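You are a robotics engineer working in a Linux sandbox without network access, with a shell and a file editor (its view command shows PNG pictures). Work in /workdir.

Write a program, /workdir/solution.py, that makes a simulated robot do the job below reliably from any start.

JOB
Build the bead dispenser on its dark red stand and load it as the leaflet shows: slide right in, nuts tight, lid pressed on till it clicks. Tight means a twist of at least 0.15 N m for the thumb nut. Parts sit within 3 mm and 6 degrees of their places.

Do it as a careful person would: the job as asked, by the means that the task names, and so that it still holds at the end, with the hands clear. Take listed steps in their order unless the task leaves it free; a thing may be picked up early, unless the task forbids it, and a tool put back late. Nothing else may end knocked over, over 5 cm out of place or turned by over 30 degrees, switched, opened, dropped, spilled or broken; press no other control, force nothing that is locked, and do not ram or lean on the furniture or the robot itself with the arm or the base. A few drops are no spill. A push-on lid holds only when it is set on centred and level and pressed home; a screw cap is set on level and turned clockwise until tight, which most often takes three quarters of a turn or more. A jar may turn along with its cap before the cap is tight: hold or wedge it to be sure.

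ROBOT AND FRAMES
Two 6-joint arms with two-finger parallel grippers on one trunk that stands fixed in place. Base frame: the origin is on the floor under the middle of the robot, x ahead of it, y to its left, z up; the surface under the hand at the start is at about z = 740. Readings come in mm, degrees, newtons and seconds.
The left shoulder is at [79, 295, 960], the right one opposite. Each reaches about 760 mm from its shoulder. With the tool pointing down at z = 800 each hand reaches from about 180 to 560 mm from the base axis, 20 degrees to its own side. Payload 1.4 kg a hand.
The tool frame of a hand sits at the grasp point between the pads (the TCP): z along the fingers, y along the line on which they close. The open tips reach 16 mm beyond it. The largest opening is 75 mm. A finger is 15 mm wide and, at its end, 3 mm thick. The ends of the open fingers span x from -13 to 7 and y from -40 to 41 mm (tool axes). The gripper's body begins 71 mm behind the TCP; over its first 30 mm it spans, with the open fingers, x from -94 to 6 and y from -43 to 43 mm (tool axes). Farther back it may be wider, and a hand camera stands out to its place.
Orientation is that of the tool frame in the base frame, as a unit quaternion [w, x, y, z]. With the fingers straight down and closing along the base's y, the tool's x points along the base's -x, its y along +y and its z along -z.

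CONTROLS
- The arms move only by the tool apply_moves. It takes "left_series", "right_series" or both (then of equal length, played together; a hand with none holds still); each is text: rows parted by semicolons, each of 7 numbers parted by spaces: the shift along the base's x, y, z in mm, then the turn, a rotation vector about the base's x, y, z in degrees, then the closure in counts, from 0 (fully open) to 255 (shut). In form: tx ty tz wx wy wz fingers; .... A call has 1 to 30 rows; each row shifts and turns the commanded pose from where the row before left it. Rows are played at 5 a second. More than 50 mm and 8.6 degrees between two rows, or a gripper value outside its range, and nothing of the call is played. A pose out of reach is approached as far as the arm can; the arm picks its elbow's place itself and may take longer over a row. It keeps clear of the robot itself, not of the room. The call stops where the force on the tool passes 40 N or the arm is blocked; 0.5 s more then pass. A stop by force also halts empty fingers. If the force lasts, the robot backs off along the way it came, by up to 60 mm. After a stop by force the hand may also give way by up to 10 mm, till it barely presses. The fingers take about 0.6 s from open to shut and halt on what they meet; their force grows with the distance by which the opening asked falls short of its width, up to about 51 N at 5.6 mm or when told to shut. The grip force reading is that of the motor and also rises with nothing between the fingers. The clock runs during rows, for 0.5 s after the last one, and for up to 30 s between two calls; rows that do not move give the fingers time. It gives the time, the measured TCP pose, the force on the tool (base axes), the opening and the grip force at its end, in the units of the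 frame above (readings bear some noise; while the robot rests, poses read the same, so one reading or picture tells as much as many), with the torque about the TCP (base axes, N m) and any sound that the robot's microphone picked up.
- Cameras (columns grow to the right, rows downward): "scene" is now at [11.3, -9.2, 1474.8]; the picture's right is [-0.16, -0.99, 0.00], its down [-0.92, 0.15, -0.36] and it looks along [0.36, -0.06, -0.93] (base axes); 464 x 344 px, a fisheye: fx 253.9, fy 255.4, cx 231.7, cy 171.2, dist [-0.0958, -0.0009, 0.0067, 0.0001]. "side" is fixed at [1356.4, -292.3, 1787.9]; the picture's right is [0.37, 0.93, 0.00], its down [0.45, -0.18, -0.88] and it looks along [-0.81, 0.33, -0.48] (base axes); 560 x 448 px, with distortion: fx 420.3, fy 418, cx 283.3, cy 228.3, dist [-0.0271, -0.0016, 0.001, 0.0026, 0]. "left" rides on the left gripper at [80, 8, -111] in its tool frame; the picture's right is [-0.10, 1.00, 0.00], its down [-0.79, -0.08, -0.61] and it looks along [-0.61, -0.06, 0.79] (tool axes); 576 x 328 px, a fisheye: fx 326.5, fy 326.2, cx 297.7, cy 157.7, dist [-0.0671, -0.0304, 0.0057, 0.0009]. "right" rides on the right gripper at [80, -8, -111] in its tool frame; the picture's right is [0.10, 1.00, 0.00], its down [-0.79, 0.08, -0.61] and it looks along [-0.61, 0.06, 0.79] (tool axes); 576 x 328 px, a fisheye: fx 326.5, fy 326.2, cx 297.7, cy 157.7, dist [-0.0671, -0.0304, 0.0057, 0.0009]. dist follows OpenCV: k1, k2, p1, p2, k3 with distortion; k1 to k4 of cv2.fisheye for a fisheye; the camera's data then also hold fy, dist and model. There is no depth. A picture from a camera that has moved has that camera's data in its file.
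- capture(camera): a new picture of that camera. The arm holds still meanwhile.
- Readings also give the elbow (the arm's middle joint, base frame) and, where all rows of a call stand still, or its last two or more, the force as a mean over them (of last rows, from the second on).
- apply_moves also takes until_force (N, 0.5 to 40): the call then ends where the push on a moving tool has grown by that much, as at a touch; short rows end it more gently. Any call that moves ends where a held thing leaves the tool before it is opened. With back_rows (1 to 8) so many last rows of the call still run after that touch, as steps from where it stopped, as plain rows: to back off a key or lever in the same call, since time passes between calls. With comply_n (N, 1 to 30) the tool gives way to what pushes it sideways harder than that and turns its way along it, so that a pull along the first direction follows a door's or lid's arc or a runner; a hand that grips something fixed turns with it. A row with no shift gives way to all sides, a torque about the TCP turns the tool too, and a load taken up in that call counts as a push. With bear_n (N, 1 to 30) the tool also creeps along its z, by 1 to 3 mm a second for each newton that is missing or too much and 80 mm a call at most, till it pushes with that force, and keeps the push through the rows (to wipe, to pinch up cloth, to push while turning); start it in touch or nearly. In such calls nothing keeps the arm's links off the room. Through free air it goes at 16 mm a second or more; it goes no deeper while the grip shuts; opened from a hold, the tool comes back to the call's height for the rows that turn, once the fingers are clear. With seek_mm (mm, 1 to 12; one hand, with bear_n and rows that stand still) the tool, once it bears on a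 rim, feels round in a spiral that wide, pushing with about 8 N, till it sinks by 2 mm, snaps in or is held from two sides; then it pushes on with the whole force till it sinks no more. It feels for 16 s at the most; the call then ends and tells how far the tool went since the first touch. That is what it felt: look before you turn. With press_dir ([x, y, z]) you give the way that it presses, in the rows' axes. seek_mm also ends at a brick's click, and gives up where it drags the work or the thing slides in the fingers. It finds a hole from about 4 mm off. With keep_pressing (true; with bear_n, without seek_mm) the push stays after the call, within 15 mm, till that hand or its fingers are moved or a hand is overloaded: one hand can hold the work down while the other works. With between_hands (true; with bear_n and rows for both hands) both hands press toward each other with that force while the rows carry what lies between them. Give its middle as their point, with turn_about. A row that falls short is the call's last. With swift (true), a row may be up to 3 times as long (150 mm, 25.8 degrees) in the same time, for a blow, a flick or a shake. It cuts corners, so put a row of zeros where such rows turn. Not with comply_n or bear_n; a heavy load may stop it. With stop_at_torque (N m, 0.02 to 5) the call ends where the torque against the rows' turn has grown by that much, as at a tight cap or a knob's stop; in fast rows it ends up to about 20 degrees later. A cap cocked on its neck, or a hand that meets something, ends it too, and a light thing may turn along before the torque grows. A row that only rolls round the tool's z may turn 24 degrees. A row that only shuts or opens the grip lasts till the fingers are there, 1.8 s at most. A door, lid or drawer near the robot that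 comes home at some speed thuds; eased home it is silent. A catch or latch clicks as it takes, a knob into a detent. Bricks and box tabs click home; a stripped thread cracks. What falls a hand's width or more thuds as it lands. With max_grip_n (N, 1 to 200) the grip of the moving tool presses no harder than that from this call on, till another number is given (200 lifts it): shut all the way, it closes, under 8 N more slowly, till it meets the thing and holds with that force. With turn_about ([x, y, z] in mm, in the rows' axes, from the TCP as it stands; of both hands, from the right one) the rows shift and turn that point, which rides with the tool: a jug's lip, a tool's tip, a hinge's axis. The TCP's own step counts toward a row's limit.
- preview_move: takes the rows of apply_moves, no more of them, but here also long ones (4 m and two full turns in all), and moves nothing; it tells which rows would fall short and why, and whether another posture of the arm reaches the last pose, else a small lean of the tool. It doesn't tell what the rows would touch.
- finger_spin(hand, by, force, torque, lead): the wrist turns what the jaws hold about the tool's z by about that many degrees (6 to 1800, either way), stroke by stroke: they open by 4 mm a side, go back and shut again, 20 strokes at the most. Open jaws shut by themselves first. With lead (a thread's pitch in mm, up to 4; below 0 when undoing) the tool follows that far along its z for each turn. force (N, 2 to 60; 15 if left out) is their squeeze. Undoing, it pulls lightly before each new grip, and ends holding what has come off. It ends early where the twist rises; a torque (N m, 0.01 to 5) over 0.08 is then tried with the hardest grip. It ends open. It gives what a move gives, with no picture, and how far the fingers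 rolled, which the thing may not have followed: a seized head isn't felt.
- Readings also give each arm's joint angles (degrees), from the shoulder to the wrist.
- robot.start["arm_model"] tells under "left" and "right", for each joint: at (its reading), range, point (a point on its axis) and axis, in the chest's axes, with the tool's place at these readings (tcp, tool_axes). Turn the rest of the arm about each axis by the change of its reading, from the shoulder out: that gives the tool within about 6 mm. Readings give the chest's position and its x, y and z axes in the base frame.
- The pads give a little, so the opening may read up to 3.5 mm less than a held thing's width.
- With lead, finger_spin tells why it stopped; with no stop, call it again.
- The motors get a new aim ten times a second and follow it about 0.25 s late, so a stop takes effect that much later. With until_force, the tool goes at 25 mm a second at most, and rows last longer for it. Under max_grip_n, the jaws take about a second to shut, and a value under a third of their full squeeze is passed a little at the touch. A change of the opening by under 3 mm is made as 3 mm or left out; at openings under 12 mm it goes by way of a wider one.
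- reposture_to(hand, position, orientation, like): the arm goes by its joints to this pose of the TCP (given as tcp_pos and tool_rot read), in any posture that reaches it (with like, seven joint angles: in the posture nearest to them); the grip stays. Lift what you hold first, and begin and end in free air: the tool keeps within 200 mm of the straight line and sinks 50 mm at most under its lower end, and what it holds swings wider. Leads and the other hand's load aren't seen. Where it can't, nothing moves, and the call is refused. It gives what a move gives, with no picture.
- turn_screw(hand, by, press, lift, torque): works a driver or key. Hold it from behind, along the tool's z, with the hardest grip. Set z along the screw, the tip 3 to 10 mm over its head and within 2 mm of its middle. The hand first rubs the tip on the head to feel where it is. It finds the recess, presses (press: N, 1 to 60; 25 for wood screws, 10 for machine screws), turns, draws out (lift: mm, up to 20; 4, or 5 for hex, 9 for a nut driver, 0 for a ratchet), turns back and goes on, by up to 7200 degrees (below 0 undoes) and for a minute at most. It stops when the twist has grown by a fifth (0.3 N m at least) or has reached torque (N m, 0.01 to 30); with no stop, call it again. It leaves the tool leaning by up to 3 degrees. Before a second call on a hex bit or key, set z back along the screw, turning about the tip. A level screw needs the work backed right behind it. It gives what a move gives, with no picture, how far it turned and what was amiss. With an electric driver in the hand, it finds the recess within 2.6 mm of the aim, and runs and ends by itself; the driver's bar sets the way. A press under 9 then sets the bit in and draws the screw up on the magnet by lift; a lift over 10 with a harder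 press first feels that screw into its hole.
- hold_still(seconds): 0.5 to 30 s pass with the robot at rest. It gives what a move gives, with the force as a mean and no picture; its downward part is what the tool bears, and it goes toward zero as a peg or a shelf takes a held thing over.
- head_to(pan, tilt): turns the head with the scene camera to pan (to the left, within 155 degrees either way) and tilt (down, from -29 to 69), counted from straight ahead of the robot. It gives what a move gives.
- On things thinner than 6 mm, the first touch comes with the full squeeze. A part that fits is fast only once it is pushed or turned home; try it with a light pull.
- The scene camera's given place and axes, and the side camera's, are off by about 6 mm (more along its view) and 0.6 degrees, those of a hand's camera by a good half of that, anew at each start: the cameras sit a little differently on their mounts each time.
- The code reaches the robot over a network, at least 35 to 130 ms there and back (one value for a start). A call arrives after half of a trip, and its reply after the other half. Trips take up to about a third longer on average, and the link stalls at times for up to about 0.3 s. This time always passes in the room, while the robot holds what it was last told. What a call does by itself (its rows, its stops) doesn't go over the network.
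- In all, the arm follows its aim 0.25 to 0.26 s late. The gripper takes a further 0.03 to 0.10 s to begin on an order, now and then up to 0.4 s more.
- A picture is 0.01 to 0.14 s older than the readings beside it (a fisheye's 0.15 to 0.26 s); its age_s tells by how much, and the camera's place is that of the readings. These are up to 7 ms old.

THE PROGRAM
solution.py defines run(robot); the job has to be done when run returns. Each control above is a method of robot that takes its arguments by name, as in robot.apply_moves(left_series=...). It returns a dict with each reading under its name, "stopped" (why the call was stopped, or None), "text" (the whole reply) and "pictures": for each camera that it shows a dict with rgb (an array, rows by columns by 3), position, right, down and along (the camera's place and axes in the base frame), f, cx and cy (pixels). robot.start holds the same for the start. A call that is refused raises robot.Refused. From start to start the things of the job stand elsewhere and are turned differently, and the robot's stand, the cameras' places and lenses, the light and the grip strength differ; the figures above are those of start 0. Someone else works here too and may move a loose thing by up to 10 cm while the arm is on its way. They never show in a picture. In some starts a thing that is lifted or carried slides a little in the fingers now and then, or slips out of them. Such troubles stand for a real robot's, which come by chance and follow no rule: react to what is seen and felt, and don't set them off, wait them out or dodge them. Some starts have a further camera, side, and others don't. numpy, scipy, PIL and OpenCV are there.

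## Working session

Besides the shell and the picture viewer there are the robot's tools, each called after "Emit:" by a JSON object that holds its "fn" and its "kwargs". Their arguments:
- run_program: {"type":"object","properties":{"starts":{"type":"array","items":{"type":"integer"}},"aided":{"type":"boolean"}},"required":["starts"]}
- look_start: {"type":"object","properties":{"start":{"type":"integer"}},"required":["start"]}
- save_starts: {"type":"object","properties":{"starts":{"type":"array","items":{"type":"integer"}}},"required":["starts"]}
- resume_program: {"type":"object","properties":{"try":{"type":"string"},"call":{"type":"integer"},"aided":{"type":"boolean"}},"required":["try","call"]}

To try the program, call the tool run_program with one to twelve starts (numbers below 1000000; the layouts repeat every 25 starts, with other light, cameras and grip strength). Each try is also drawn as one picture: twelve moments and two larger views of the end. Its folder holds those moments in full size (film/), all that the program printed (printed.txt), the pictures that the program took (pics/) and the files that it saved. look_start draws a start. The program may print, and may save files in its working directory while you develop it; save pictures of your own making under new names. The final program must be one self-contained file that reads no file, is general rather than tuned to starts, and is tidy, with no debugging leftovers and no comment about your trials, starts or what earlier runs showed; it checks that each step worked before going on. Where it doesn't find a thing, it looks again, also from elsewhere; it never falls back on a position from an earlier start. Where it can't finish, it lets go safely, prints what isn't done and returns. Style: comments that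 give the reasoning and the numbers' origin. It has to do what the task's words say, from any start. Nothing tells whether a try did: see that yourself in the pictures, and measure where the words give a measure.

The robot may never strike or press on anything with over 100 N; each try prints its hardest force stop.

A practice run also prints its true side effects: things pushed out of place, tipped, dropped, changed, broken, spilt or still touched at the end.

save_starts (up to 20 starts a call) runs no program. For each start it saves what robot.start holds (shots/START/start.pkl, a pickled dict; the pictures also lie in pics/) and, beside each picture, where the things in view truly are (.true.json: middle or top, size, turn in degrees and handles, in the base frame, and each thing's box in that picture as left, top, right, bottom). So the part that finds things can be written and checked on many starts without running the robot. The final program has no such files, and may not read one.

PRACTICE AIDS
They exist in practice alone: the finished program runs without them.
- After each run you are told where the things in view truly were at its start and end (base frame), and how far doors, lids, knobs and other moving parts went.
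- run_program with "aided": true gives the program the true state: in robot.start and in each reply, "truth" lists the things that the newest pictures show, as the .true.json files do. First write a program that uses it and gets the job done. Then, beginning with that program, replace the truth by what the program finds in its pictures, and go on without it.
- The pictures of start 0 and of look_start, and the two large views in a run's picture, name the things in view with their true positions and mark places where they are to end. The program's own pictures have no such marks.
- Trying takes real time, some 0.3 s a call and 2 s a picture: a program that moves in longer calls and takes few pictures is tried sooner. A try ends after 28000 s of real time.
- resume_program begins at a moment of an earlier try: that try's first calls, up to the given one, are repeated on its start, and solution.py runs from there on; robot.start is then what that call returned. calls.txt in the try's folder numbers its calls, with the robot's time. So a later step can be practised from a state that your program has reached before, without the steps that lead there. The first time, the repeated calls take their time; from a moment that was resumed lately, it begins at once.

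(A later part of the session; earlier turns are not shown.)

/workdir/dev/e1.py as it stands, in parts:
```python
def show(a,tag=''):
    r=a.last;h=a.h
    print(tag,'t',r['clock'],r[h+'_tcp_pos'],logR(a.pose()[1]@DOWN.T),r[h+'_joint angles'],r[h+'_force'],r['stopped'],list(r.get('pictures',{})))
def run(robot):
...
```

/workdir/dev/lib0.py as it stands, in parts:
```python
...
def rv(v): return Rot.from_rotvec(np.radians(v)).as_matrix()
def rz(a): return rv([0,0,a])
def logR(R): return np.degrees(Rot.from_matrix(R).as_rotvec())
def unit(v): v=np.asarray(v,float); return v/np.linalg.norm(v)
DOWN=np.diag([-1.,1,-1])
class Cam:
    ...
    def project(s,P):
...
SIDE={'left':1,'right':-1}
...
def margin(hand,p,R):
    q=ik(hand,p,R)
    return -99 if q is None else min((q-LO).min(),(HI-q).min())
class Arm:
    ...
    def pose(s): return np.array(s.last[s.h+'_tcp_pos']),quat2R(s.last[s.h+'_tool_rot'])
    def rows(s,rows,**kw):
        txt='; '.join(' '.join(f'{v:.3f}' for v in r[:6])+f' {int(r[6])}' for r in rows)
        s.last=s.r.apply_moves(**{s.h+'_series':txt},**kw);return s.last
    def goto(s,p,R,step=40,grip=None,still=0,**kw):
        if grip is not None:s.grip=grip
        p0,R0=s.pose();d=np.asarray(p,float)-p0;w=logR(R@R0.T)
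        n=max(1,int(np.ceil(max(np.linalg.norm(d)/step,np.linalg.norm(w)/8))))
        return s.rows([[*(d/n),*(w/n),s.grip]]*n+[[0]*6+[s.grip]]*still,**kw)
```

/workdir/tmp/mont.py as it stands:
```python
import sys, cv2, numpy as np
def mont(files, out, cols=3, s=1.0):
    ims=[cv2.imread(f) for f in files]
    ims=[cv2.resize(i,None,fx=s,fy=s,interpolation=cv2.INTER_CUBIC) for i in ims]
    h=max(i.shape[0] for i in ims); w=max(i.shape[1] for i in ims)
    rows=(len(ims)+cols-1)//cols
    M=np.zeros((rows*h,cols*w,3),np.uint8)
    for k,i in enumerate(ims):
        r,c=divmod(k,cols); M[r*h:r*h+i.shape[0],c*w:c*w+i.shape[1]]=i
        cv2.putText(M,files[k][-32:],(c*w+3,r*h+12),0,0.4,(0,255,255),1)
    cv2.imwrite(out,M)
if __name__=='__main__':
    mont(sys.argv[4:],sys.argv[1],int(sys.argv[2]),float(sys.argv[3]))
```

View /workdir/tmp/m.png

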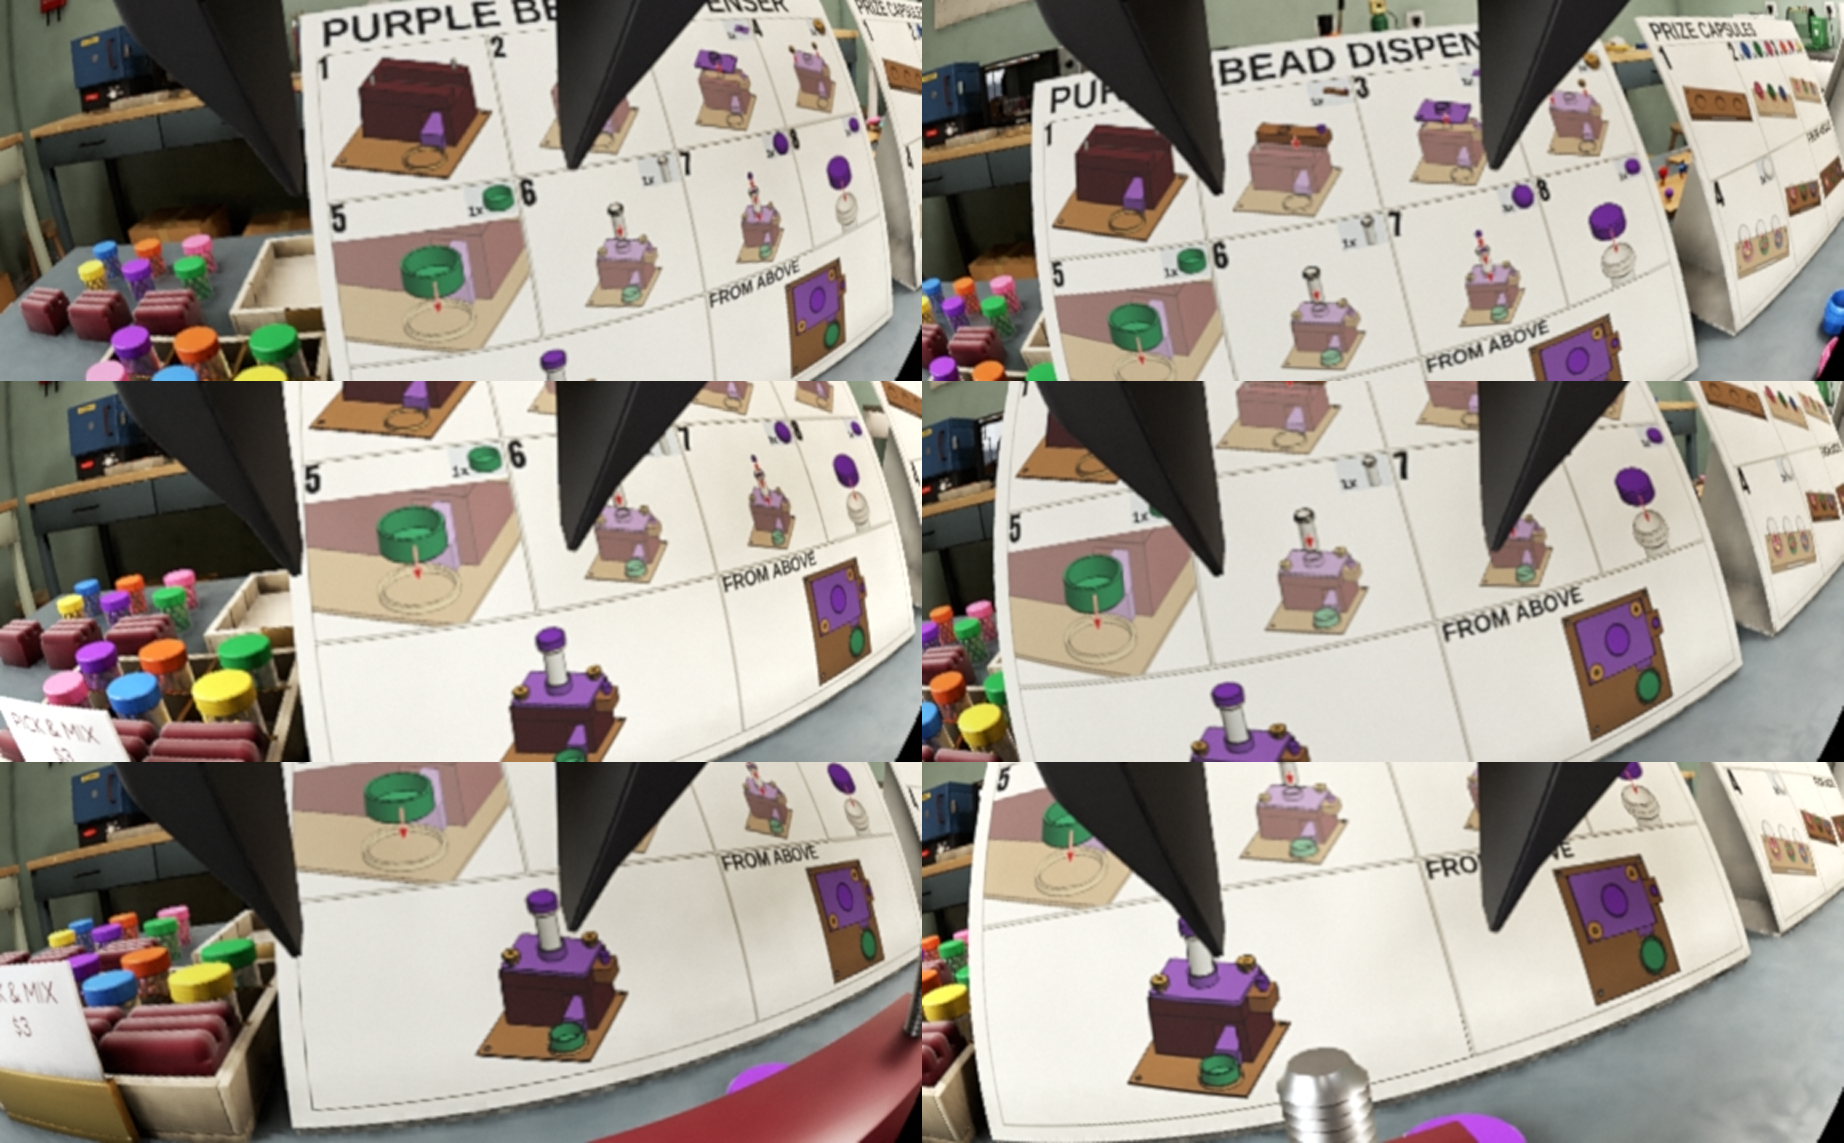

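View /workdir/tmp/m3.png

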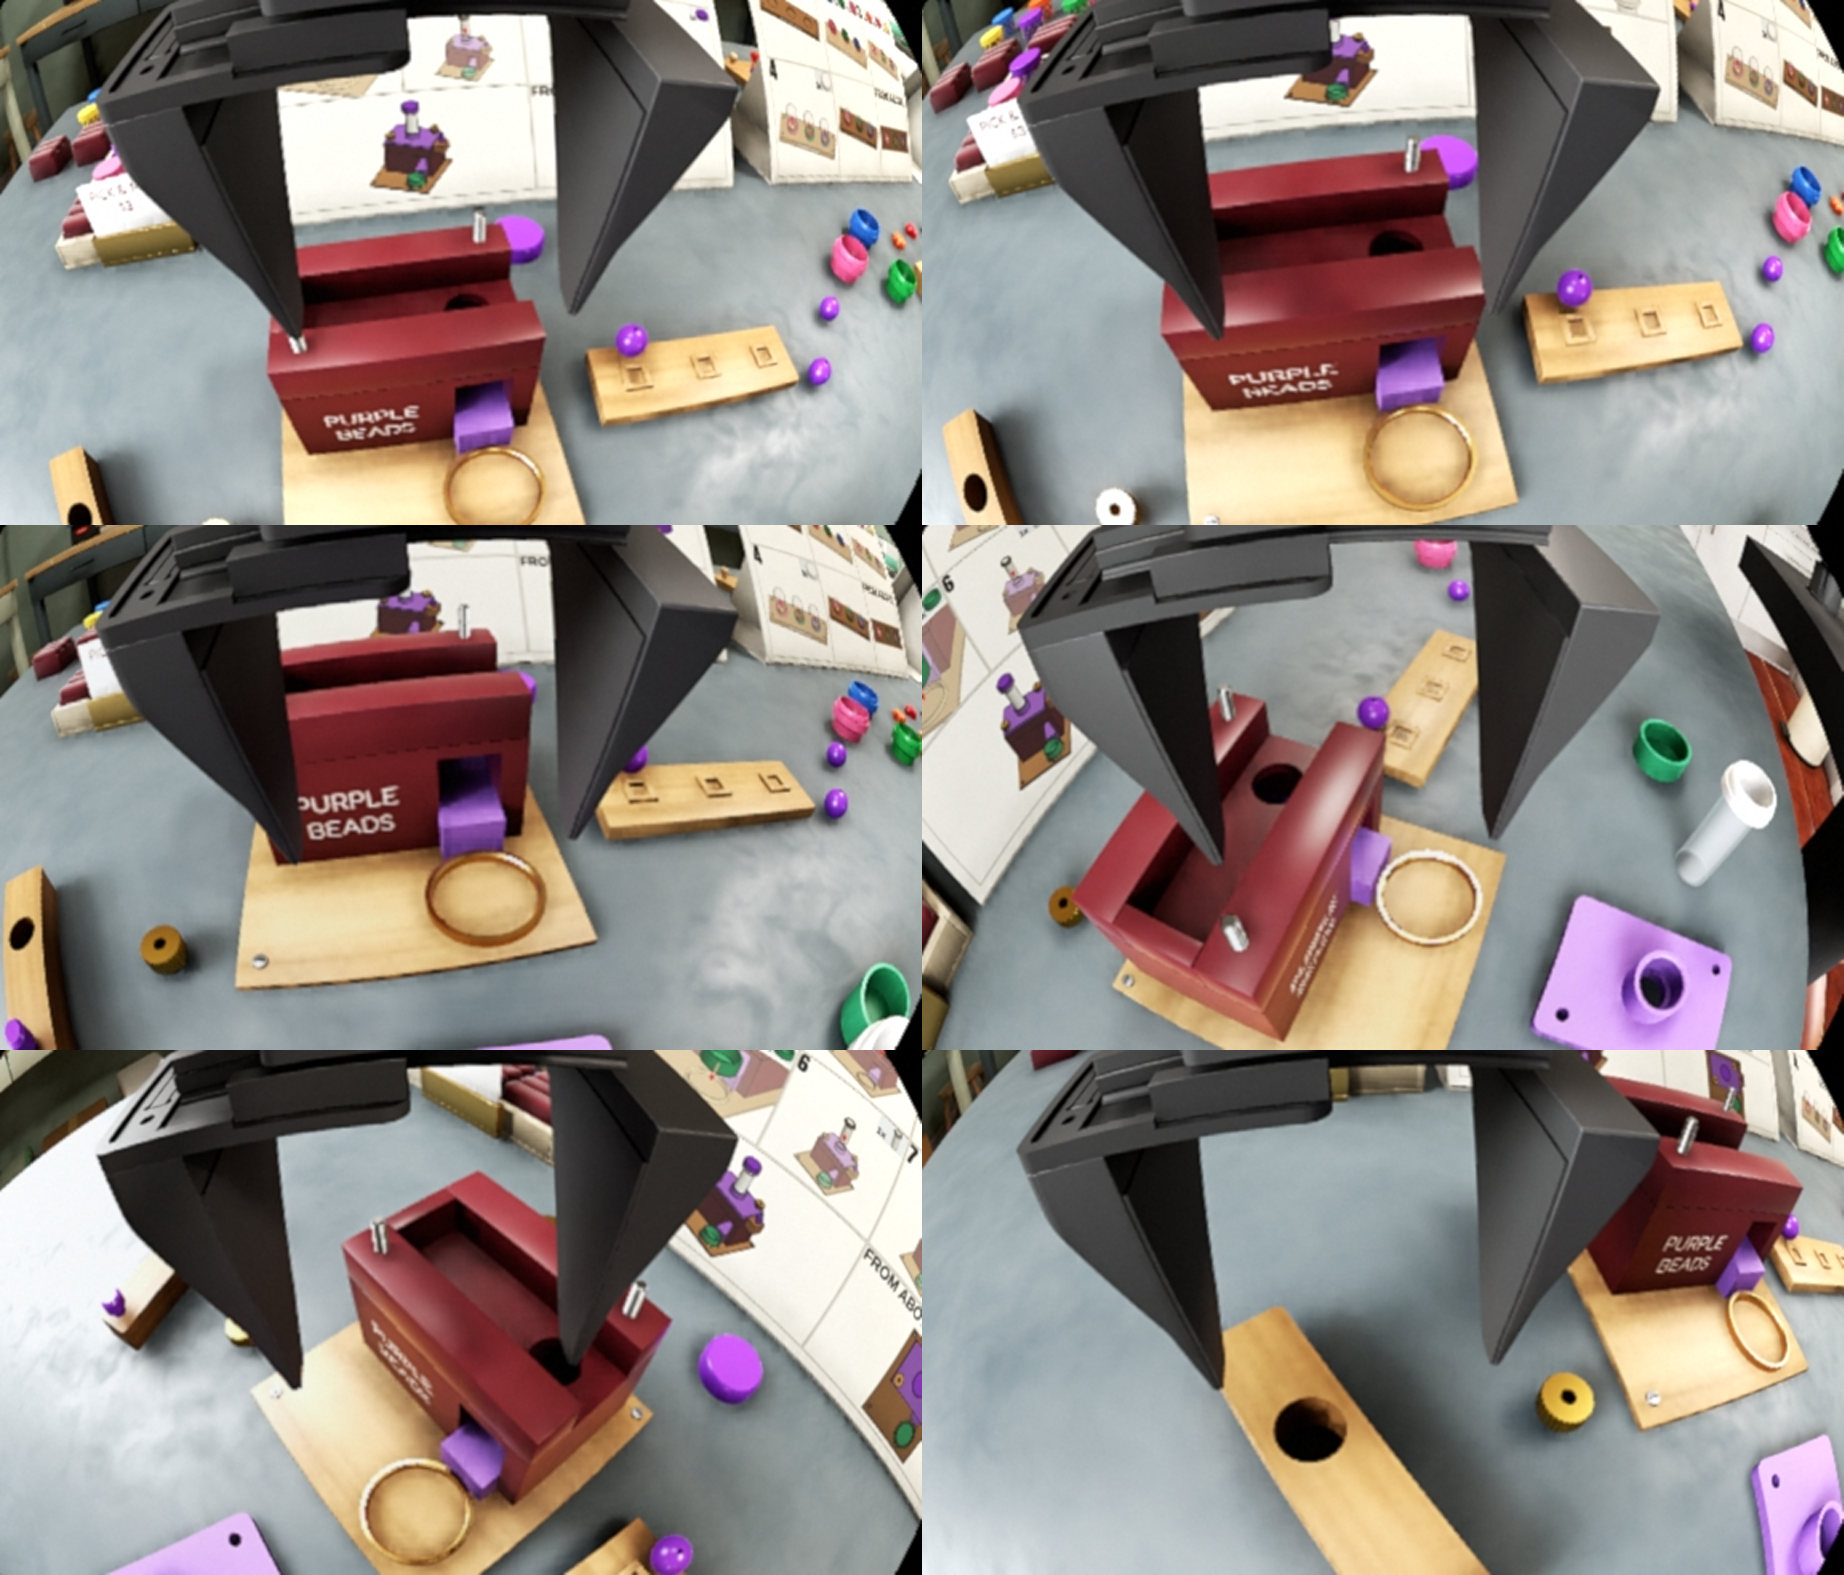

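View /workdir/tmp/m4.png

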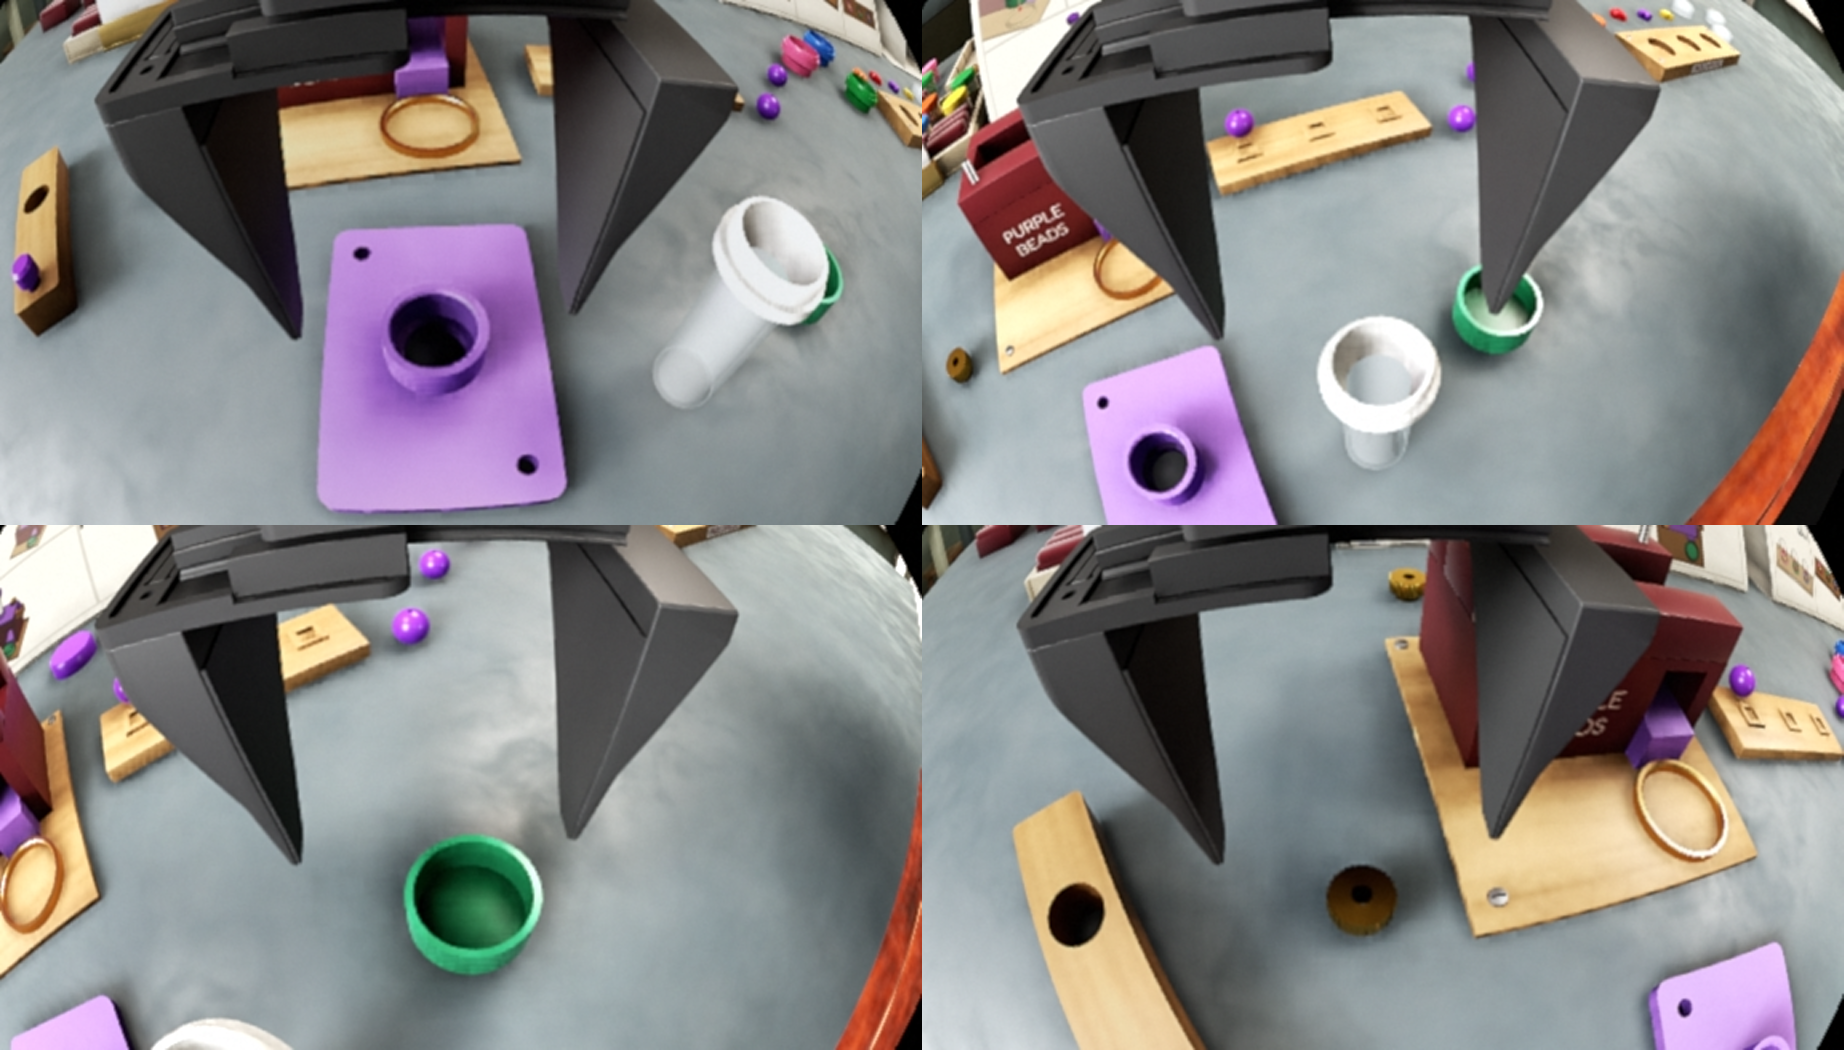

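```bash
cd /workdir; cat > tmp/ba.py <<'E'
import sys,glob,json; sys.path.insert(0,'/workdir/dev')
from lib0 import *
from scipy.optimize import least_squares
ids=['036','041','045','050','055','060','064','069','074','079']
cams=[Cam(json.load(open(f'/workdir/runs/004_start1/pics/{i}_left.json'))) for i in ids]
obs={
0:dict(TBR=(502,225),SB=(479,210),BFL=(308,454),bead=(632,340),b2=(829,308),b3=(820,372),lid=(520,233),SF=(295,340)),
1:dict(TBR=(1438,148),BFL=(1213,409),PFR=(1519,501),SB=(1413,140),bead=(1575,288),b2=(1772,269),b3=(1762,338),nut=(1114,507),lid=(1451,155),ring=(1420,457)),
2:dict(PFL=(236,989),PFR=(597,940),BFL=(275,864),TBR=(495,630),SB=(464,606),b2=(836,754),b3=(836,803),nut=(160,943),ring=(485,894)),
3:dict(TBL=(1074,918),TBR=(1250,697),CFR=(1342,722),CBR=(1268,708),PFR=(1506,854),PBL=(1112,988),SF=(1232,922),SB=(1224,690),BFL=(1285,1040),bead=(1373,713),b3=(1459,590),ring=(1430,897),cov=(1661,984),CFL=(1196,942),CBL=(1130,905)),
4:dict(TFL=(343,1245),TBL=(478,1172),TBR=(672,1320),PFL=(250,1390),PBR=(653,1413),SF=(378,1222),SB=(642,1285),BFR=(515,1502),CFL=(400,1243),CBL=(463,1203),bead=(671,1555),lid=(732,1364),ring=(415,1511)),
5:dict(nut=(1568,1396),PFL=(1641,1428),PFR=(1807,1371),SF=(1692,1119),BFL=(1614,1293),ring=(1758,1328),bead=(1790,1226)),
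6:dict(cov=(436,331),ring=(429,122),PFR=(520,160),b2=(777,75),b3=(768,106)),
7:dict(cov=(1162,461),nut=(955,361),PFL=(1001,370),bead=(1239,123),b3=(1462,119),BFL=(1011,278),tube=(1378,367)),
9:dict(nut=(1361,893),PFL=(1477,937),PFR=(1755,856),PBL=(1384,637),ring=(1682,808),bead=(1742,681),nut2=(1409,577),BFL=(1466,766)),
}
known=dict(bead=(546,98,762),b2=(538,-101,750),b3=(489,-46,750),nut=(464,340,754),nut2=(652,282,754),lid=(665,137,753),cov=(350,213,761),tube=(323,119,822))
names=sorted({n for o in obs.values() for n in o}-set(known))
def px(k,p):
    X,Y=p[0]%922,p[1]%525
    return np.array([575-((X+.5)/1.6-.5),327-((Y+.5)/1.6-.5)])
def moved(c,x):
    import copy; d=copy.copy(c); d.pos=c.pos+x[:3]; d.R=rv(x[3:6])@c.R; return d
def res(x):
    P=dict(zip(names,x[60:].reshape(-1,3)));P.update(known);r=[]
    for k,o in obs.items():
        c=moved(cams[k],x[6*k:6*k+6])
        for n,p in o.items(): r+=list(c.project(P[n])-px(k,p))
    r+=list((x[:60].reshape(-1,6)/[20,20,20,5,5,5]).ravel())
    return np.array(r)
x0=np.r_[np.zeros(60),np.tile([560,220,790.],len(names))]
s=least_squares(res,x0,loss='soft_l1');x=s.x
print(np.abs(s.fun).max(),np.median(np.abs(s.fun)));print(x[:60].reshape(-1,6))
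P=dict(zip(names,x[60:].reshape(-1,3)))
ex=unit(P['PFR']-P['PFL']);yaw=np.degrees(np.arctan2(ex[1],ex[0]));o=(P['SF']+P['SB'])/2;o[2]=740;print(yaw,o)
for n in names: print(n,rz(-yaw)@(P[n]-o))
for k in obs:
    c=moved(cams[k],x[6*k:6*k+6]); 
    off=np.array([80,8,-111.]);Rct=np.array([[-.1,1,0],[-.79,-.08,-.61],[-.61,-.06,.79]]).T
    Rt=cams[k].R@Rct.T;Rt2=c.R@Rct.T
    print(k,'tcp err',(c.pos-Rt2@off)-(cams[k].pos-Rt@off))
pickle.dump((ids,[moved(cams[k],x[6*k:6*k+6]) for k in range(10)],yaw,o),open('/workdir/tmp/ba.pkl','wb'))
E
python3 tmp/ba.py; pip list 2>/dev/null | head -40; which gcc g++ cc
```

```text
26.552749603340715 0.25372931665866916
[[ 5.63  1.46  2.67  0.85  2.35 -3.62]
 [-0.28  4.79 -3.81 -0.43  0.8  -3.42]
 [-0.3   5.65 -5.08  0.65  0.33 -3.63]
 [ 0.68  1.26 -1.89 -0.17  0.01 -3.14]
 [-2.86  6.13 -1.62 -1.61  1.57 -4.07]
 [-1.61  2.16 -5.22 -1.19 -0.32 -3.35]
 [ 4.52  5.05 -0.08 -0.59  1.88 -3.93]
 [ 6.18  3.57  1.69  0.41  2.08 -3.28]
 [ 0.   -0.   -0.    0.    0.    0.  ]
 [ 1.37  2.58 -0.91 -0.9   1.04 -3.5 ]]
-89.93707594516258 [553.84 229.28 740.  ]
BFL [-60.58 -38.78   6.8 ]
BFR [ 68.01 -58.03  80.94]
CBL [-49.01  21.18  77.14]
CBR [  9.45 -18.36 134.53]
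CFL [-48.97  -9.56  72.65]
CFR [ 80.26 -10.29  61.22]
PBL [-77.19  52.58   4.71]
PBR [78.26  7.53 71.35]
PFL [ -75.34 -106.51    2.98]
PFR [  73.79 -106.51    2.77]
SB [ 44.32  27.76 100.17]
SF [-44.32 -27.76  98.42]
TBL [-65.01  44.72  73.46]
TBR [59.4  38.74 82.7 ]
TFL [-47.42 -43.47  93.58]
ring [ 32.71 -75.18   7.69]
0 tcp err [ 0.98 -3.18 -1.42]
1 tcp err [-2.46 -0.71 -4.82]
2 tcp err [-1.55 -0.09 -5.83]
3 tcp err [-3.41 -0.76 -1.67]
4 tcp err [-1.52 -0.42 -4.67]
5 tcp err [-1.63 -4.86 -4.53]
6 tcp err [ 0.11 -1.51 -2.56]
7 tcp err [ 0.05  0.35 -1.12]
9 tcp err [-1.38 -3.96 -2.15]which: no gcc in (/usr/local/sbin:/usr/local/bin:/usr/sbin:/usr/bin:/sbin:/bin)
which: no g++ in (/usr/local/sbin:/usr/local/bin:/usr/sbin:/usr/bin:/sbin:/bin)
which: no cc in (/usr/local/sbin:/usr/local/bin:/usr/sbin:/usr/bin:/sbin:/bin)
```

```bash
cd /workdir; python3 tmp/mont.py tmp/m.png 4 0.8 shots/{0..19}/pics/000_left.png
```

```text
(no output)
```

View /workdir/tmp/m.png

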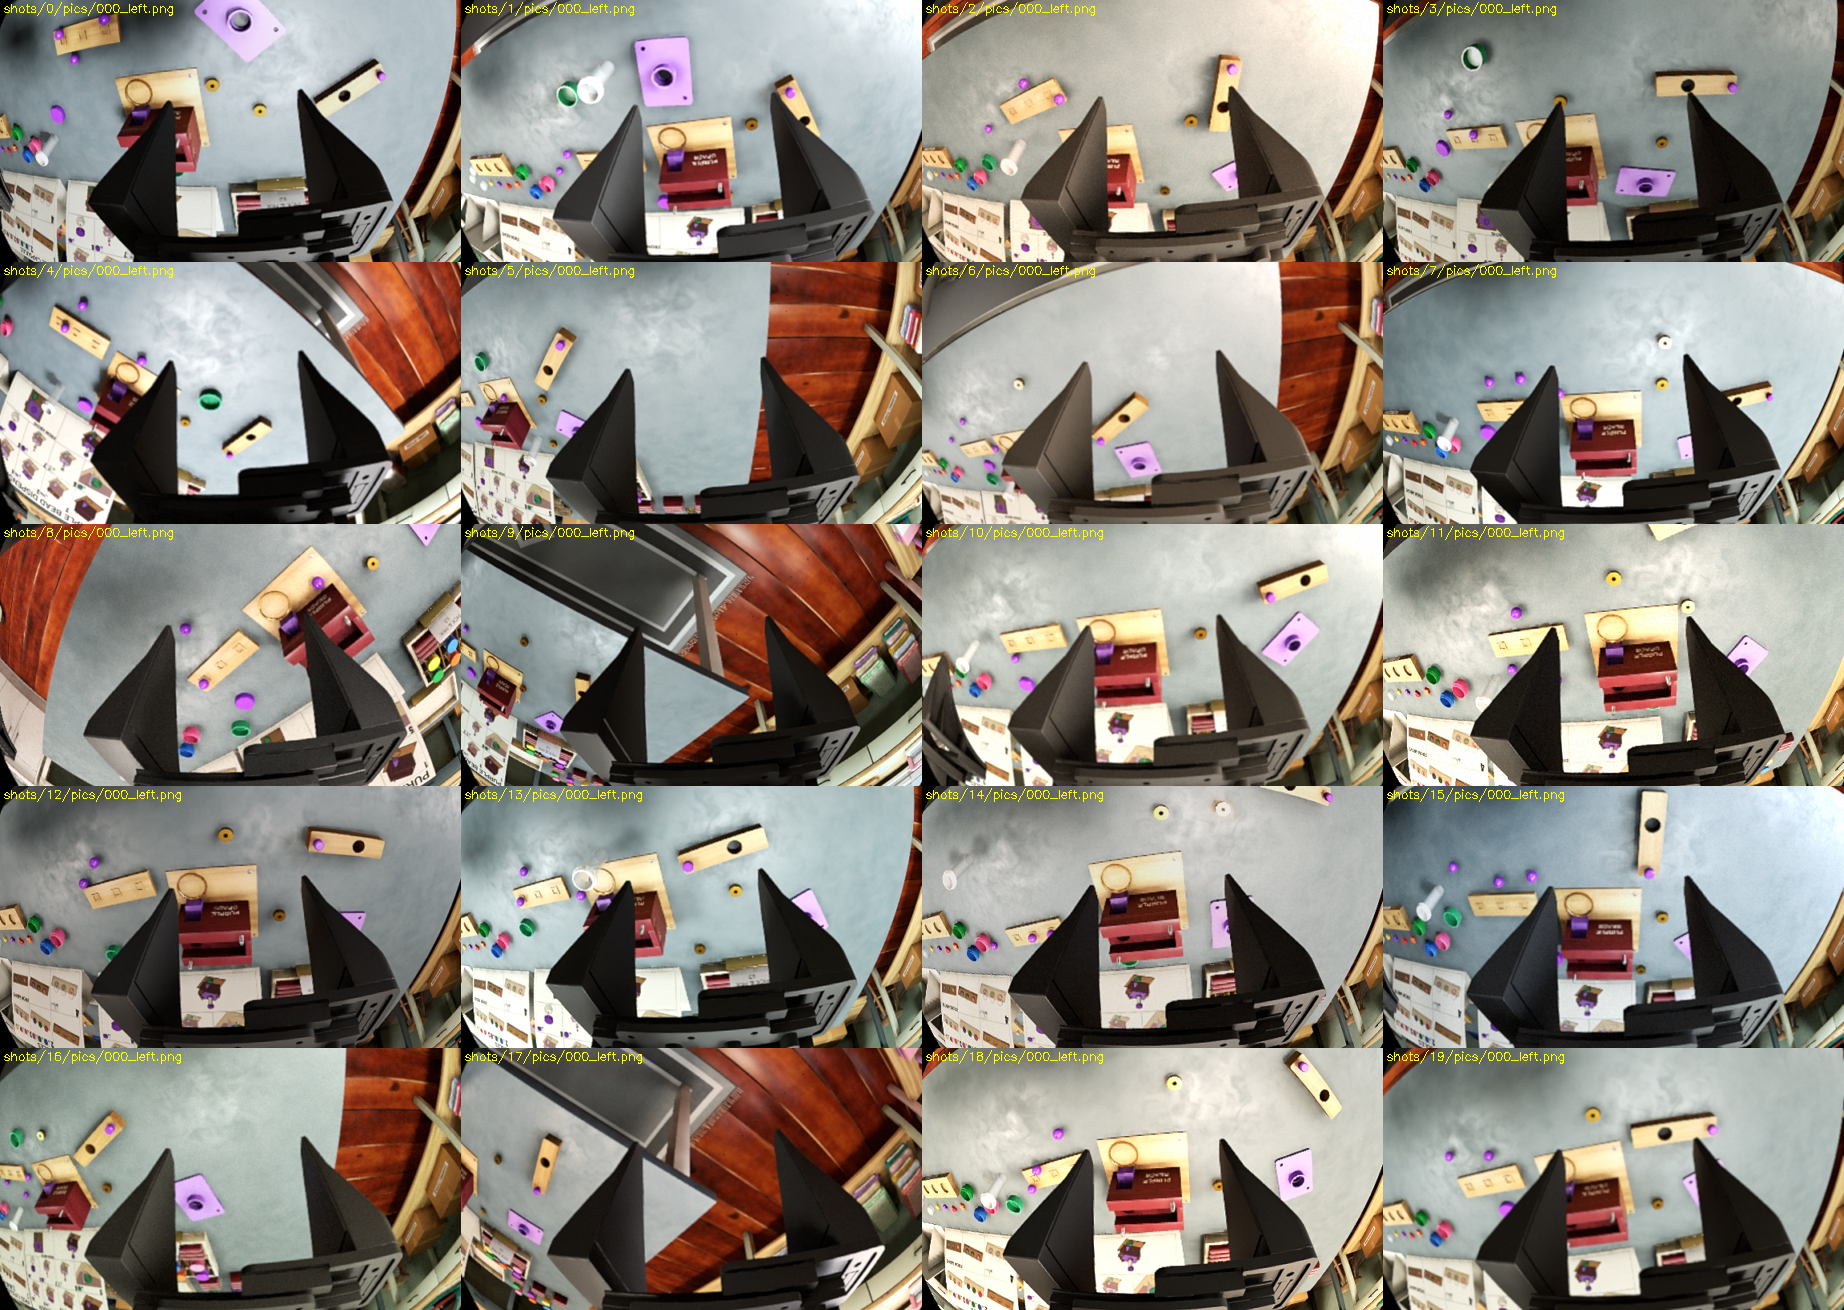

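```bash
cd /workdir; cat > tmp/t.py <<'E'
import sys,glob,json; sys.path.insert(0,'/workdir/dev')
from lib0 import *
tiles=[]
for s in range(20):
    d=pickle.load(open(f'/workdir/shots/{s}/start.pkl','rb'))
    out=[]
    for cn in ('scene','side'):
        c=Cam(d['pictures'][cn]);X,Y=np.meshgrid(np.arange(900,0,-3.),np.arange(800,-800,-3.),indexing='ij')
        uv=c.project(np.stack([X,Y,0*X+745],-1)).astype(np.float32)
        o=cv2.remap(c.rgb,uv[...,0],uv[...,1],cv2.INTER_LINEAR)[...,::-1].copy()
        out.append(o)
    o=out[0]
    for sg in(1,-1):
        cv2.circle(o,(int((800-300*sg)/3),int((900-60)/3)),int(500/3),(0,255,255),1)
    cv2.putText(o,str(s),(5,20),0,.7,(0,255,0),2)
    tiles.append(o[:280,40:500])
cv2.imwrite('/workdir/tmp/m.png',np.vstack([np.hstack(tiles[k:k+4]) for k in range(0,20,4)]))
E
python3 tmp/t.py
```

```text
(no output)
```

View /workdir/tmp/m.png

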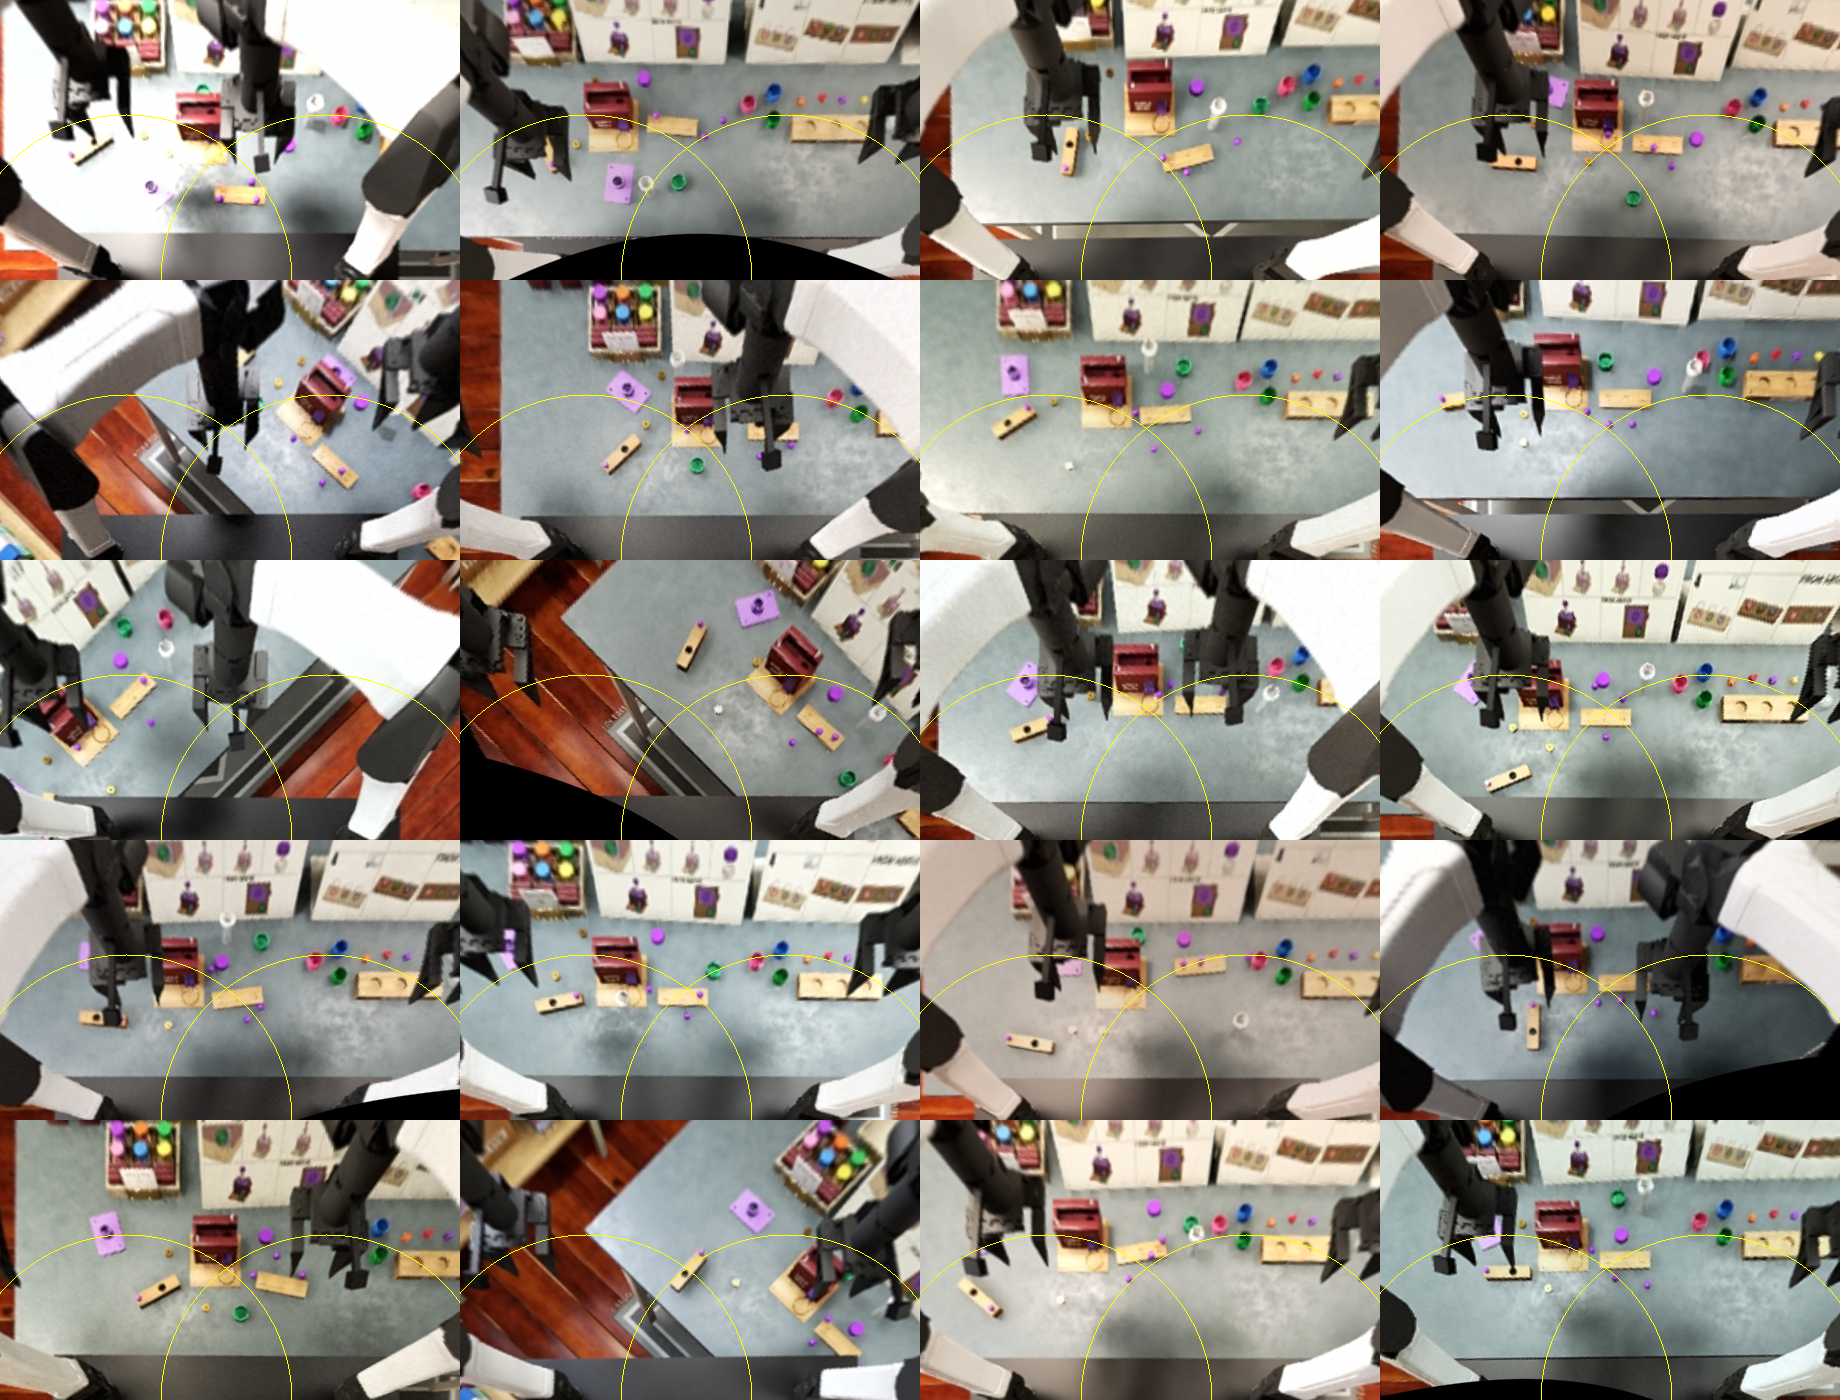

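```bash
cd /workdir; cat > dev/e1.py <<'E'
def show(a,tag=''):
    r=a.last;h=a.h
    print(tag,'t',r['clock'],r[h+'_tcp_pos'],logR(a.pose()[1]@DOWN.T),r[h+'_joint angles'],r[h+'_force'],r['stopped'])
LOG=[]
def snap(robot,cam,a):
    r=robot.capture(camera=cam)
    LOG.append(dict(pic=r['pictures'][cam],cam=cam,read={k:v for k,v in a.last.items() if k!='pictures'},truth=r.get('truth'),keys=list(r)))
def run(robot):
    t0=time.time()
    L=Arm(robot,'left');Rr=Arm(robot,'right')
    def view(a,target,back,yaw,pit,safe=900):
        R=rz(yaw)@rv([0,-pit,0])@DOWN
        p=np.array(target)-R@np.array([-80,-8*SIDE[a.h],111])/137*back
        if margin(a.h,p,R)<1: print('no',target,yaw,pit);return
        q=a.pose()[0]
        if q[2]<safe-5: q[2]=safe;a.goto(q,a.pose()[1])
        a.goto([p[0],p[1],max(safe,p[2])],R);a.goto(p,R,still=2);snap(robot,a.h,a)
    # command semantics
    for d in ([0,0,0],[1,0,0],[1,0,0],[1,0,0],[1,0,0],[-1,0,0],[-1,0,0],[-1,0,0],[-1,0,0],[0,1,0],[0,1,0],[0,0,-1],[0,0,-1],[0,0,-1],[0,0,1],[0,0,1]):
        L.rows([[*d,0,0,0,0]]);print(d,L.last['left_tcp_pos'],L.last['clock'])
    for yaw,pit in((0,30),(60,10),(-60,10),(100,0)): view(L,[400,404,770],35,yaw,pit)
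    view(L,[447,426,760],70,-65,0);view(L,[447,426,760],70,100,0)
    for yaw,pit in((0,35),(40,10)): view(L,[464,340,747],30,yaw,pit)
    for yaw,pit in((80,25),(90,0),(-90,0)): view(L,[350,213,750],45,yaw,pit)
    for yaw,pit in((-30,30),(-90,10)): view(L,[323,119,800],55,yaw,pit)
    view(L,[665,137,746],60,10,38,920)
    for yaw,pit,b in((0,0,60),(0,20,60),(0,40,60),(40,20,60),(-40,20,60),(90,0,80),(-90,0,80),(-90,-15,80),(-20,10,120),(20,30,130),(-100,10,40),(70,10,50)):
        view(L,[554,229,820],b,yaw,pit,930)
    L.goto([400,229,960],DOWN)
    L.goto([330,150,960],DOWN)
    for yaw,pit in((-30,0),(-70,0),(20,0)):
        pass
    for yaw,pit in((30,30),(60,10)): view(Rr,[350,33,750],35,yaw,pit)
    view(Rr,[535,-248,754],50,0,20);view(Rr,[489,-46,750],30,30,20);view(Rr,[655,-177,754],50,10,35);view(Rr,[580,-175,754],50,10,25)
    # the left hand as the right camera sees it
    Rr.goto([330,-100,1000],rz(90)@rv([0,-45,0])@DOWN)
    for yaw in (0,-50,-100,50):
        L.goto([330,130,960],rz(yaw)@DOWN,still=2);snap(robot,'right',L)
    L.goto([330,130,960],DOWN,grip=255,still=4);snap(robot,'right',L);snap(robot,'left',L);show(L)
    for g in (200,170,128,64,0):
        L.rows([[0]*6+[g]]*4);snap(robot,'left',L);print(g,L.last['left_opening'])
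    print(LOG[0]['keys'])
    pickle.dump(LOG,open('log.pkl','wb'))
E
cat dev/lib0.py dev/e1.py > solution.py
```

```text
(no output)
```

Emit:
{"fn": "run_program", "kwargs": {"starts": [1], "aided": true}}

```text
start 1: the program ran to its end; ended at 215 s after 162 calls; force stops 1, the hardest at 40 N; side effects: none; picture: runs/005_start1/film.png
truly, at the start (base frame, mm): dispenser slide middle [447.0, 426.0, 759.0], turned -155.0 degrees; dispenser cover middle [350.0, 213.0, 750.0], turned 173.0 degrees; dispenser tube middle [323.0, 119.0, 781.0], turned 13.0 degrees; catch cup middle [350.0, 33.0, 749.0], turned -7.0 degrees; gumball bead middle [546.0, 98.0, 762.0], turned -117.0 degrees; gumball bead middle [489.0, -46.0, 750.0], turned 75.0 degrees; gumball bead middle [538.0, -101.0, 750.0], turned -156.0 degrees; thumb nut middle [464.0, 340.0, 747.0], turned -29.0 degrees; dispenser lid middle [665.0, 137.0, 746.0], turned 61.0 degrees; capsule cup middle [535.0, -248.0, 754.0], turned -90.0 degrees; puffy flower charm middle [595.0, -335.0, 746.0], turned -60.0 degrees; puffy heart charm middle [605.0, -400.0, 746.0], turned -85.0 degrees; puffy butterfly charm middle [601.0, -460.0, 746.0], turned -78.0 degrees; capsule cup middle [615.0, -250.0, 754.0], turned -90.0 degrees; capsule cup middle [580.0, -175.0, 754.0], turned -90.0 degrees; bead rest middle [521.0, 51.0, 747.0], turned -96.0 degrees
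truly, at the end (base frame, mm): dispenser slide middle [391.0, 433.0, 759.0], turned -154.0 degrees; dispenser cover middle [350.0, 213.0, 750.0], turned 173.0 degrees; dispenser tube middle [323.0, 119.0, 781.0], turned 13.0 degrees; catch cup middle [350.0, 33.0, 749.0], turned -7.0 degrees; gumball bead middle [546.0, 98.0, 762.0], turned -117.0 degrees; gumball bead middle [489.0, -46.0, 750.0], turned 75.0 degrees; gumball bead middle [538.0, -101.0, 750.0], turned -156.0 degrees; thumb nut middle [464.0, 340.0, 747.0], turned -29.0 degrees; dispenser lid middle [665.0, 137.0, 746.0], turned 61.0 degrees; bead rest middle [521.0, 51.0, 747.0], turned -96.0 degrees; capsule cup middle [535.0, -248.0, 754.0], turned -90.0 degrees; capsule cup middle [580.0, -175.0, 754.0], turned -90.0 degrees; capsule cup middle [615.0, -250.0, 754.0], turned -90.0 degrees; puffy flower charm middle [595.0, -335.0, 746.0], turned -60.0 degrees
[0, 0, 0] [268.0, 289.6, 999.3] 0.8
[1, 0, 0] [268.5, 289.7, 999.1] 1.6
[1, 0, 0] [268.7, 289.6, 998.8] 2.5
[1, 0, 0] [270.4, 288.9, 999.6] 3.3
[1, 0, 0] [271.6, 289.2, 999.6] 4.1
[-1, 0, 0] [271.5, 289.2, 999.6] 4.9
[-1, 0, 0] [271.1, 289.1, 999.6] 5.7
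[-1, 0, 0] [269.7, 289.3, 999.3] 6.7
[-1, 0, 0] [268.8, 289.2, 999.2] 7.5
[0, 1, 0] [267.9, 289.9, 999.0] 8.3
[0, 1, 0] [268.2, 290.8, 998.9] 9.2
[0, 0, -1] [267.7, 290.7, 997.7] 10.0
[0, 0, -1] [268.0, 291.0, 997.2] 10.8
[0, 0, -1] [267.3, 291.0, 996.2] 11.7
[0, 0, 1] [266.9, 291.5, 996.8] 12.5
[0, 0, 1] [266.9, 291.3, 997.1] 13.4
no [554, 229, 820] -90 -15
 t 205.6 [330.2, 130.3, 960.3] [ 0.   -0.34  0.46] [28.4, 18.6, 0.0, 87.3, 73.9, 90.2, 28.9] [-3.1, 2.2, -1.3] None
200 16.0
170 25.0
128 37.1
64 55.9
0 75.0
['stopped', 'text', 'taken', 'truth', 'pictures']
```

```bash
cd /workdir; ls runs/005_start1
```

```text
calls.txt
film
film.png
log.pkl
pics
printed.txt
solution.py
```

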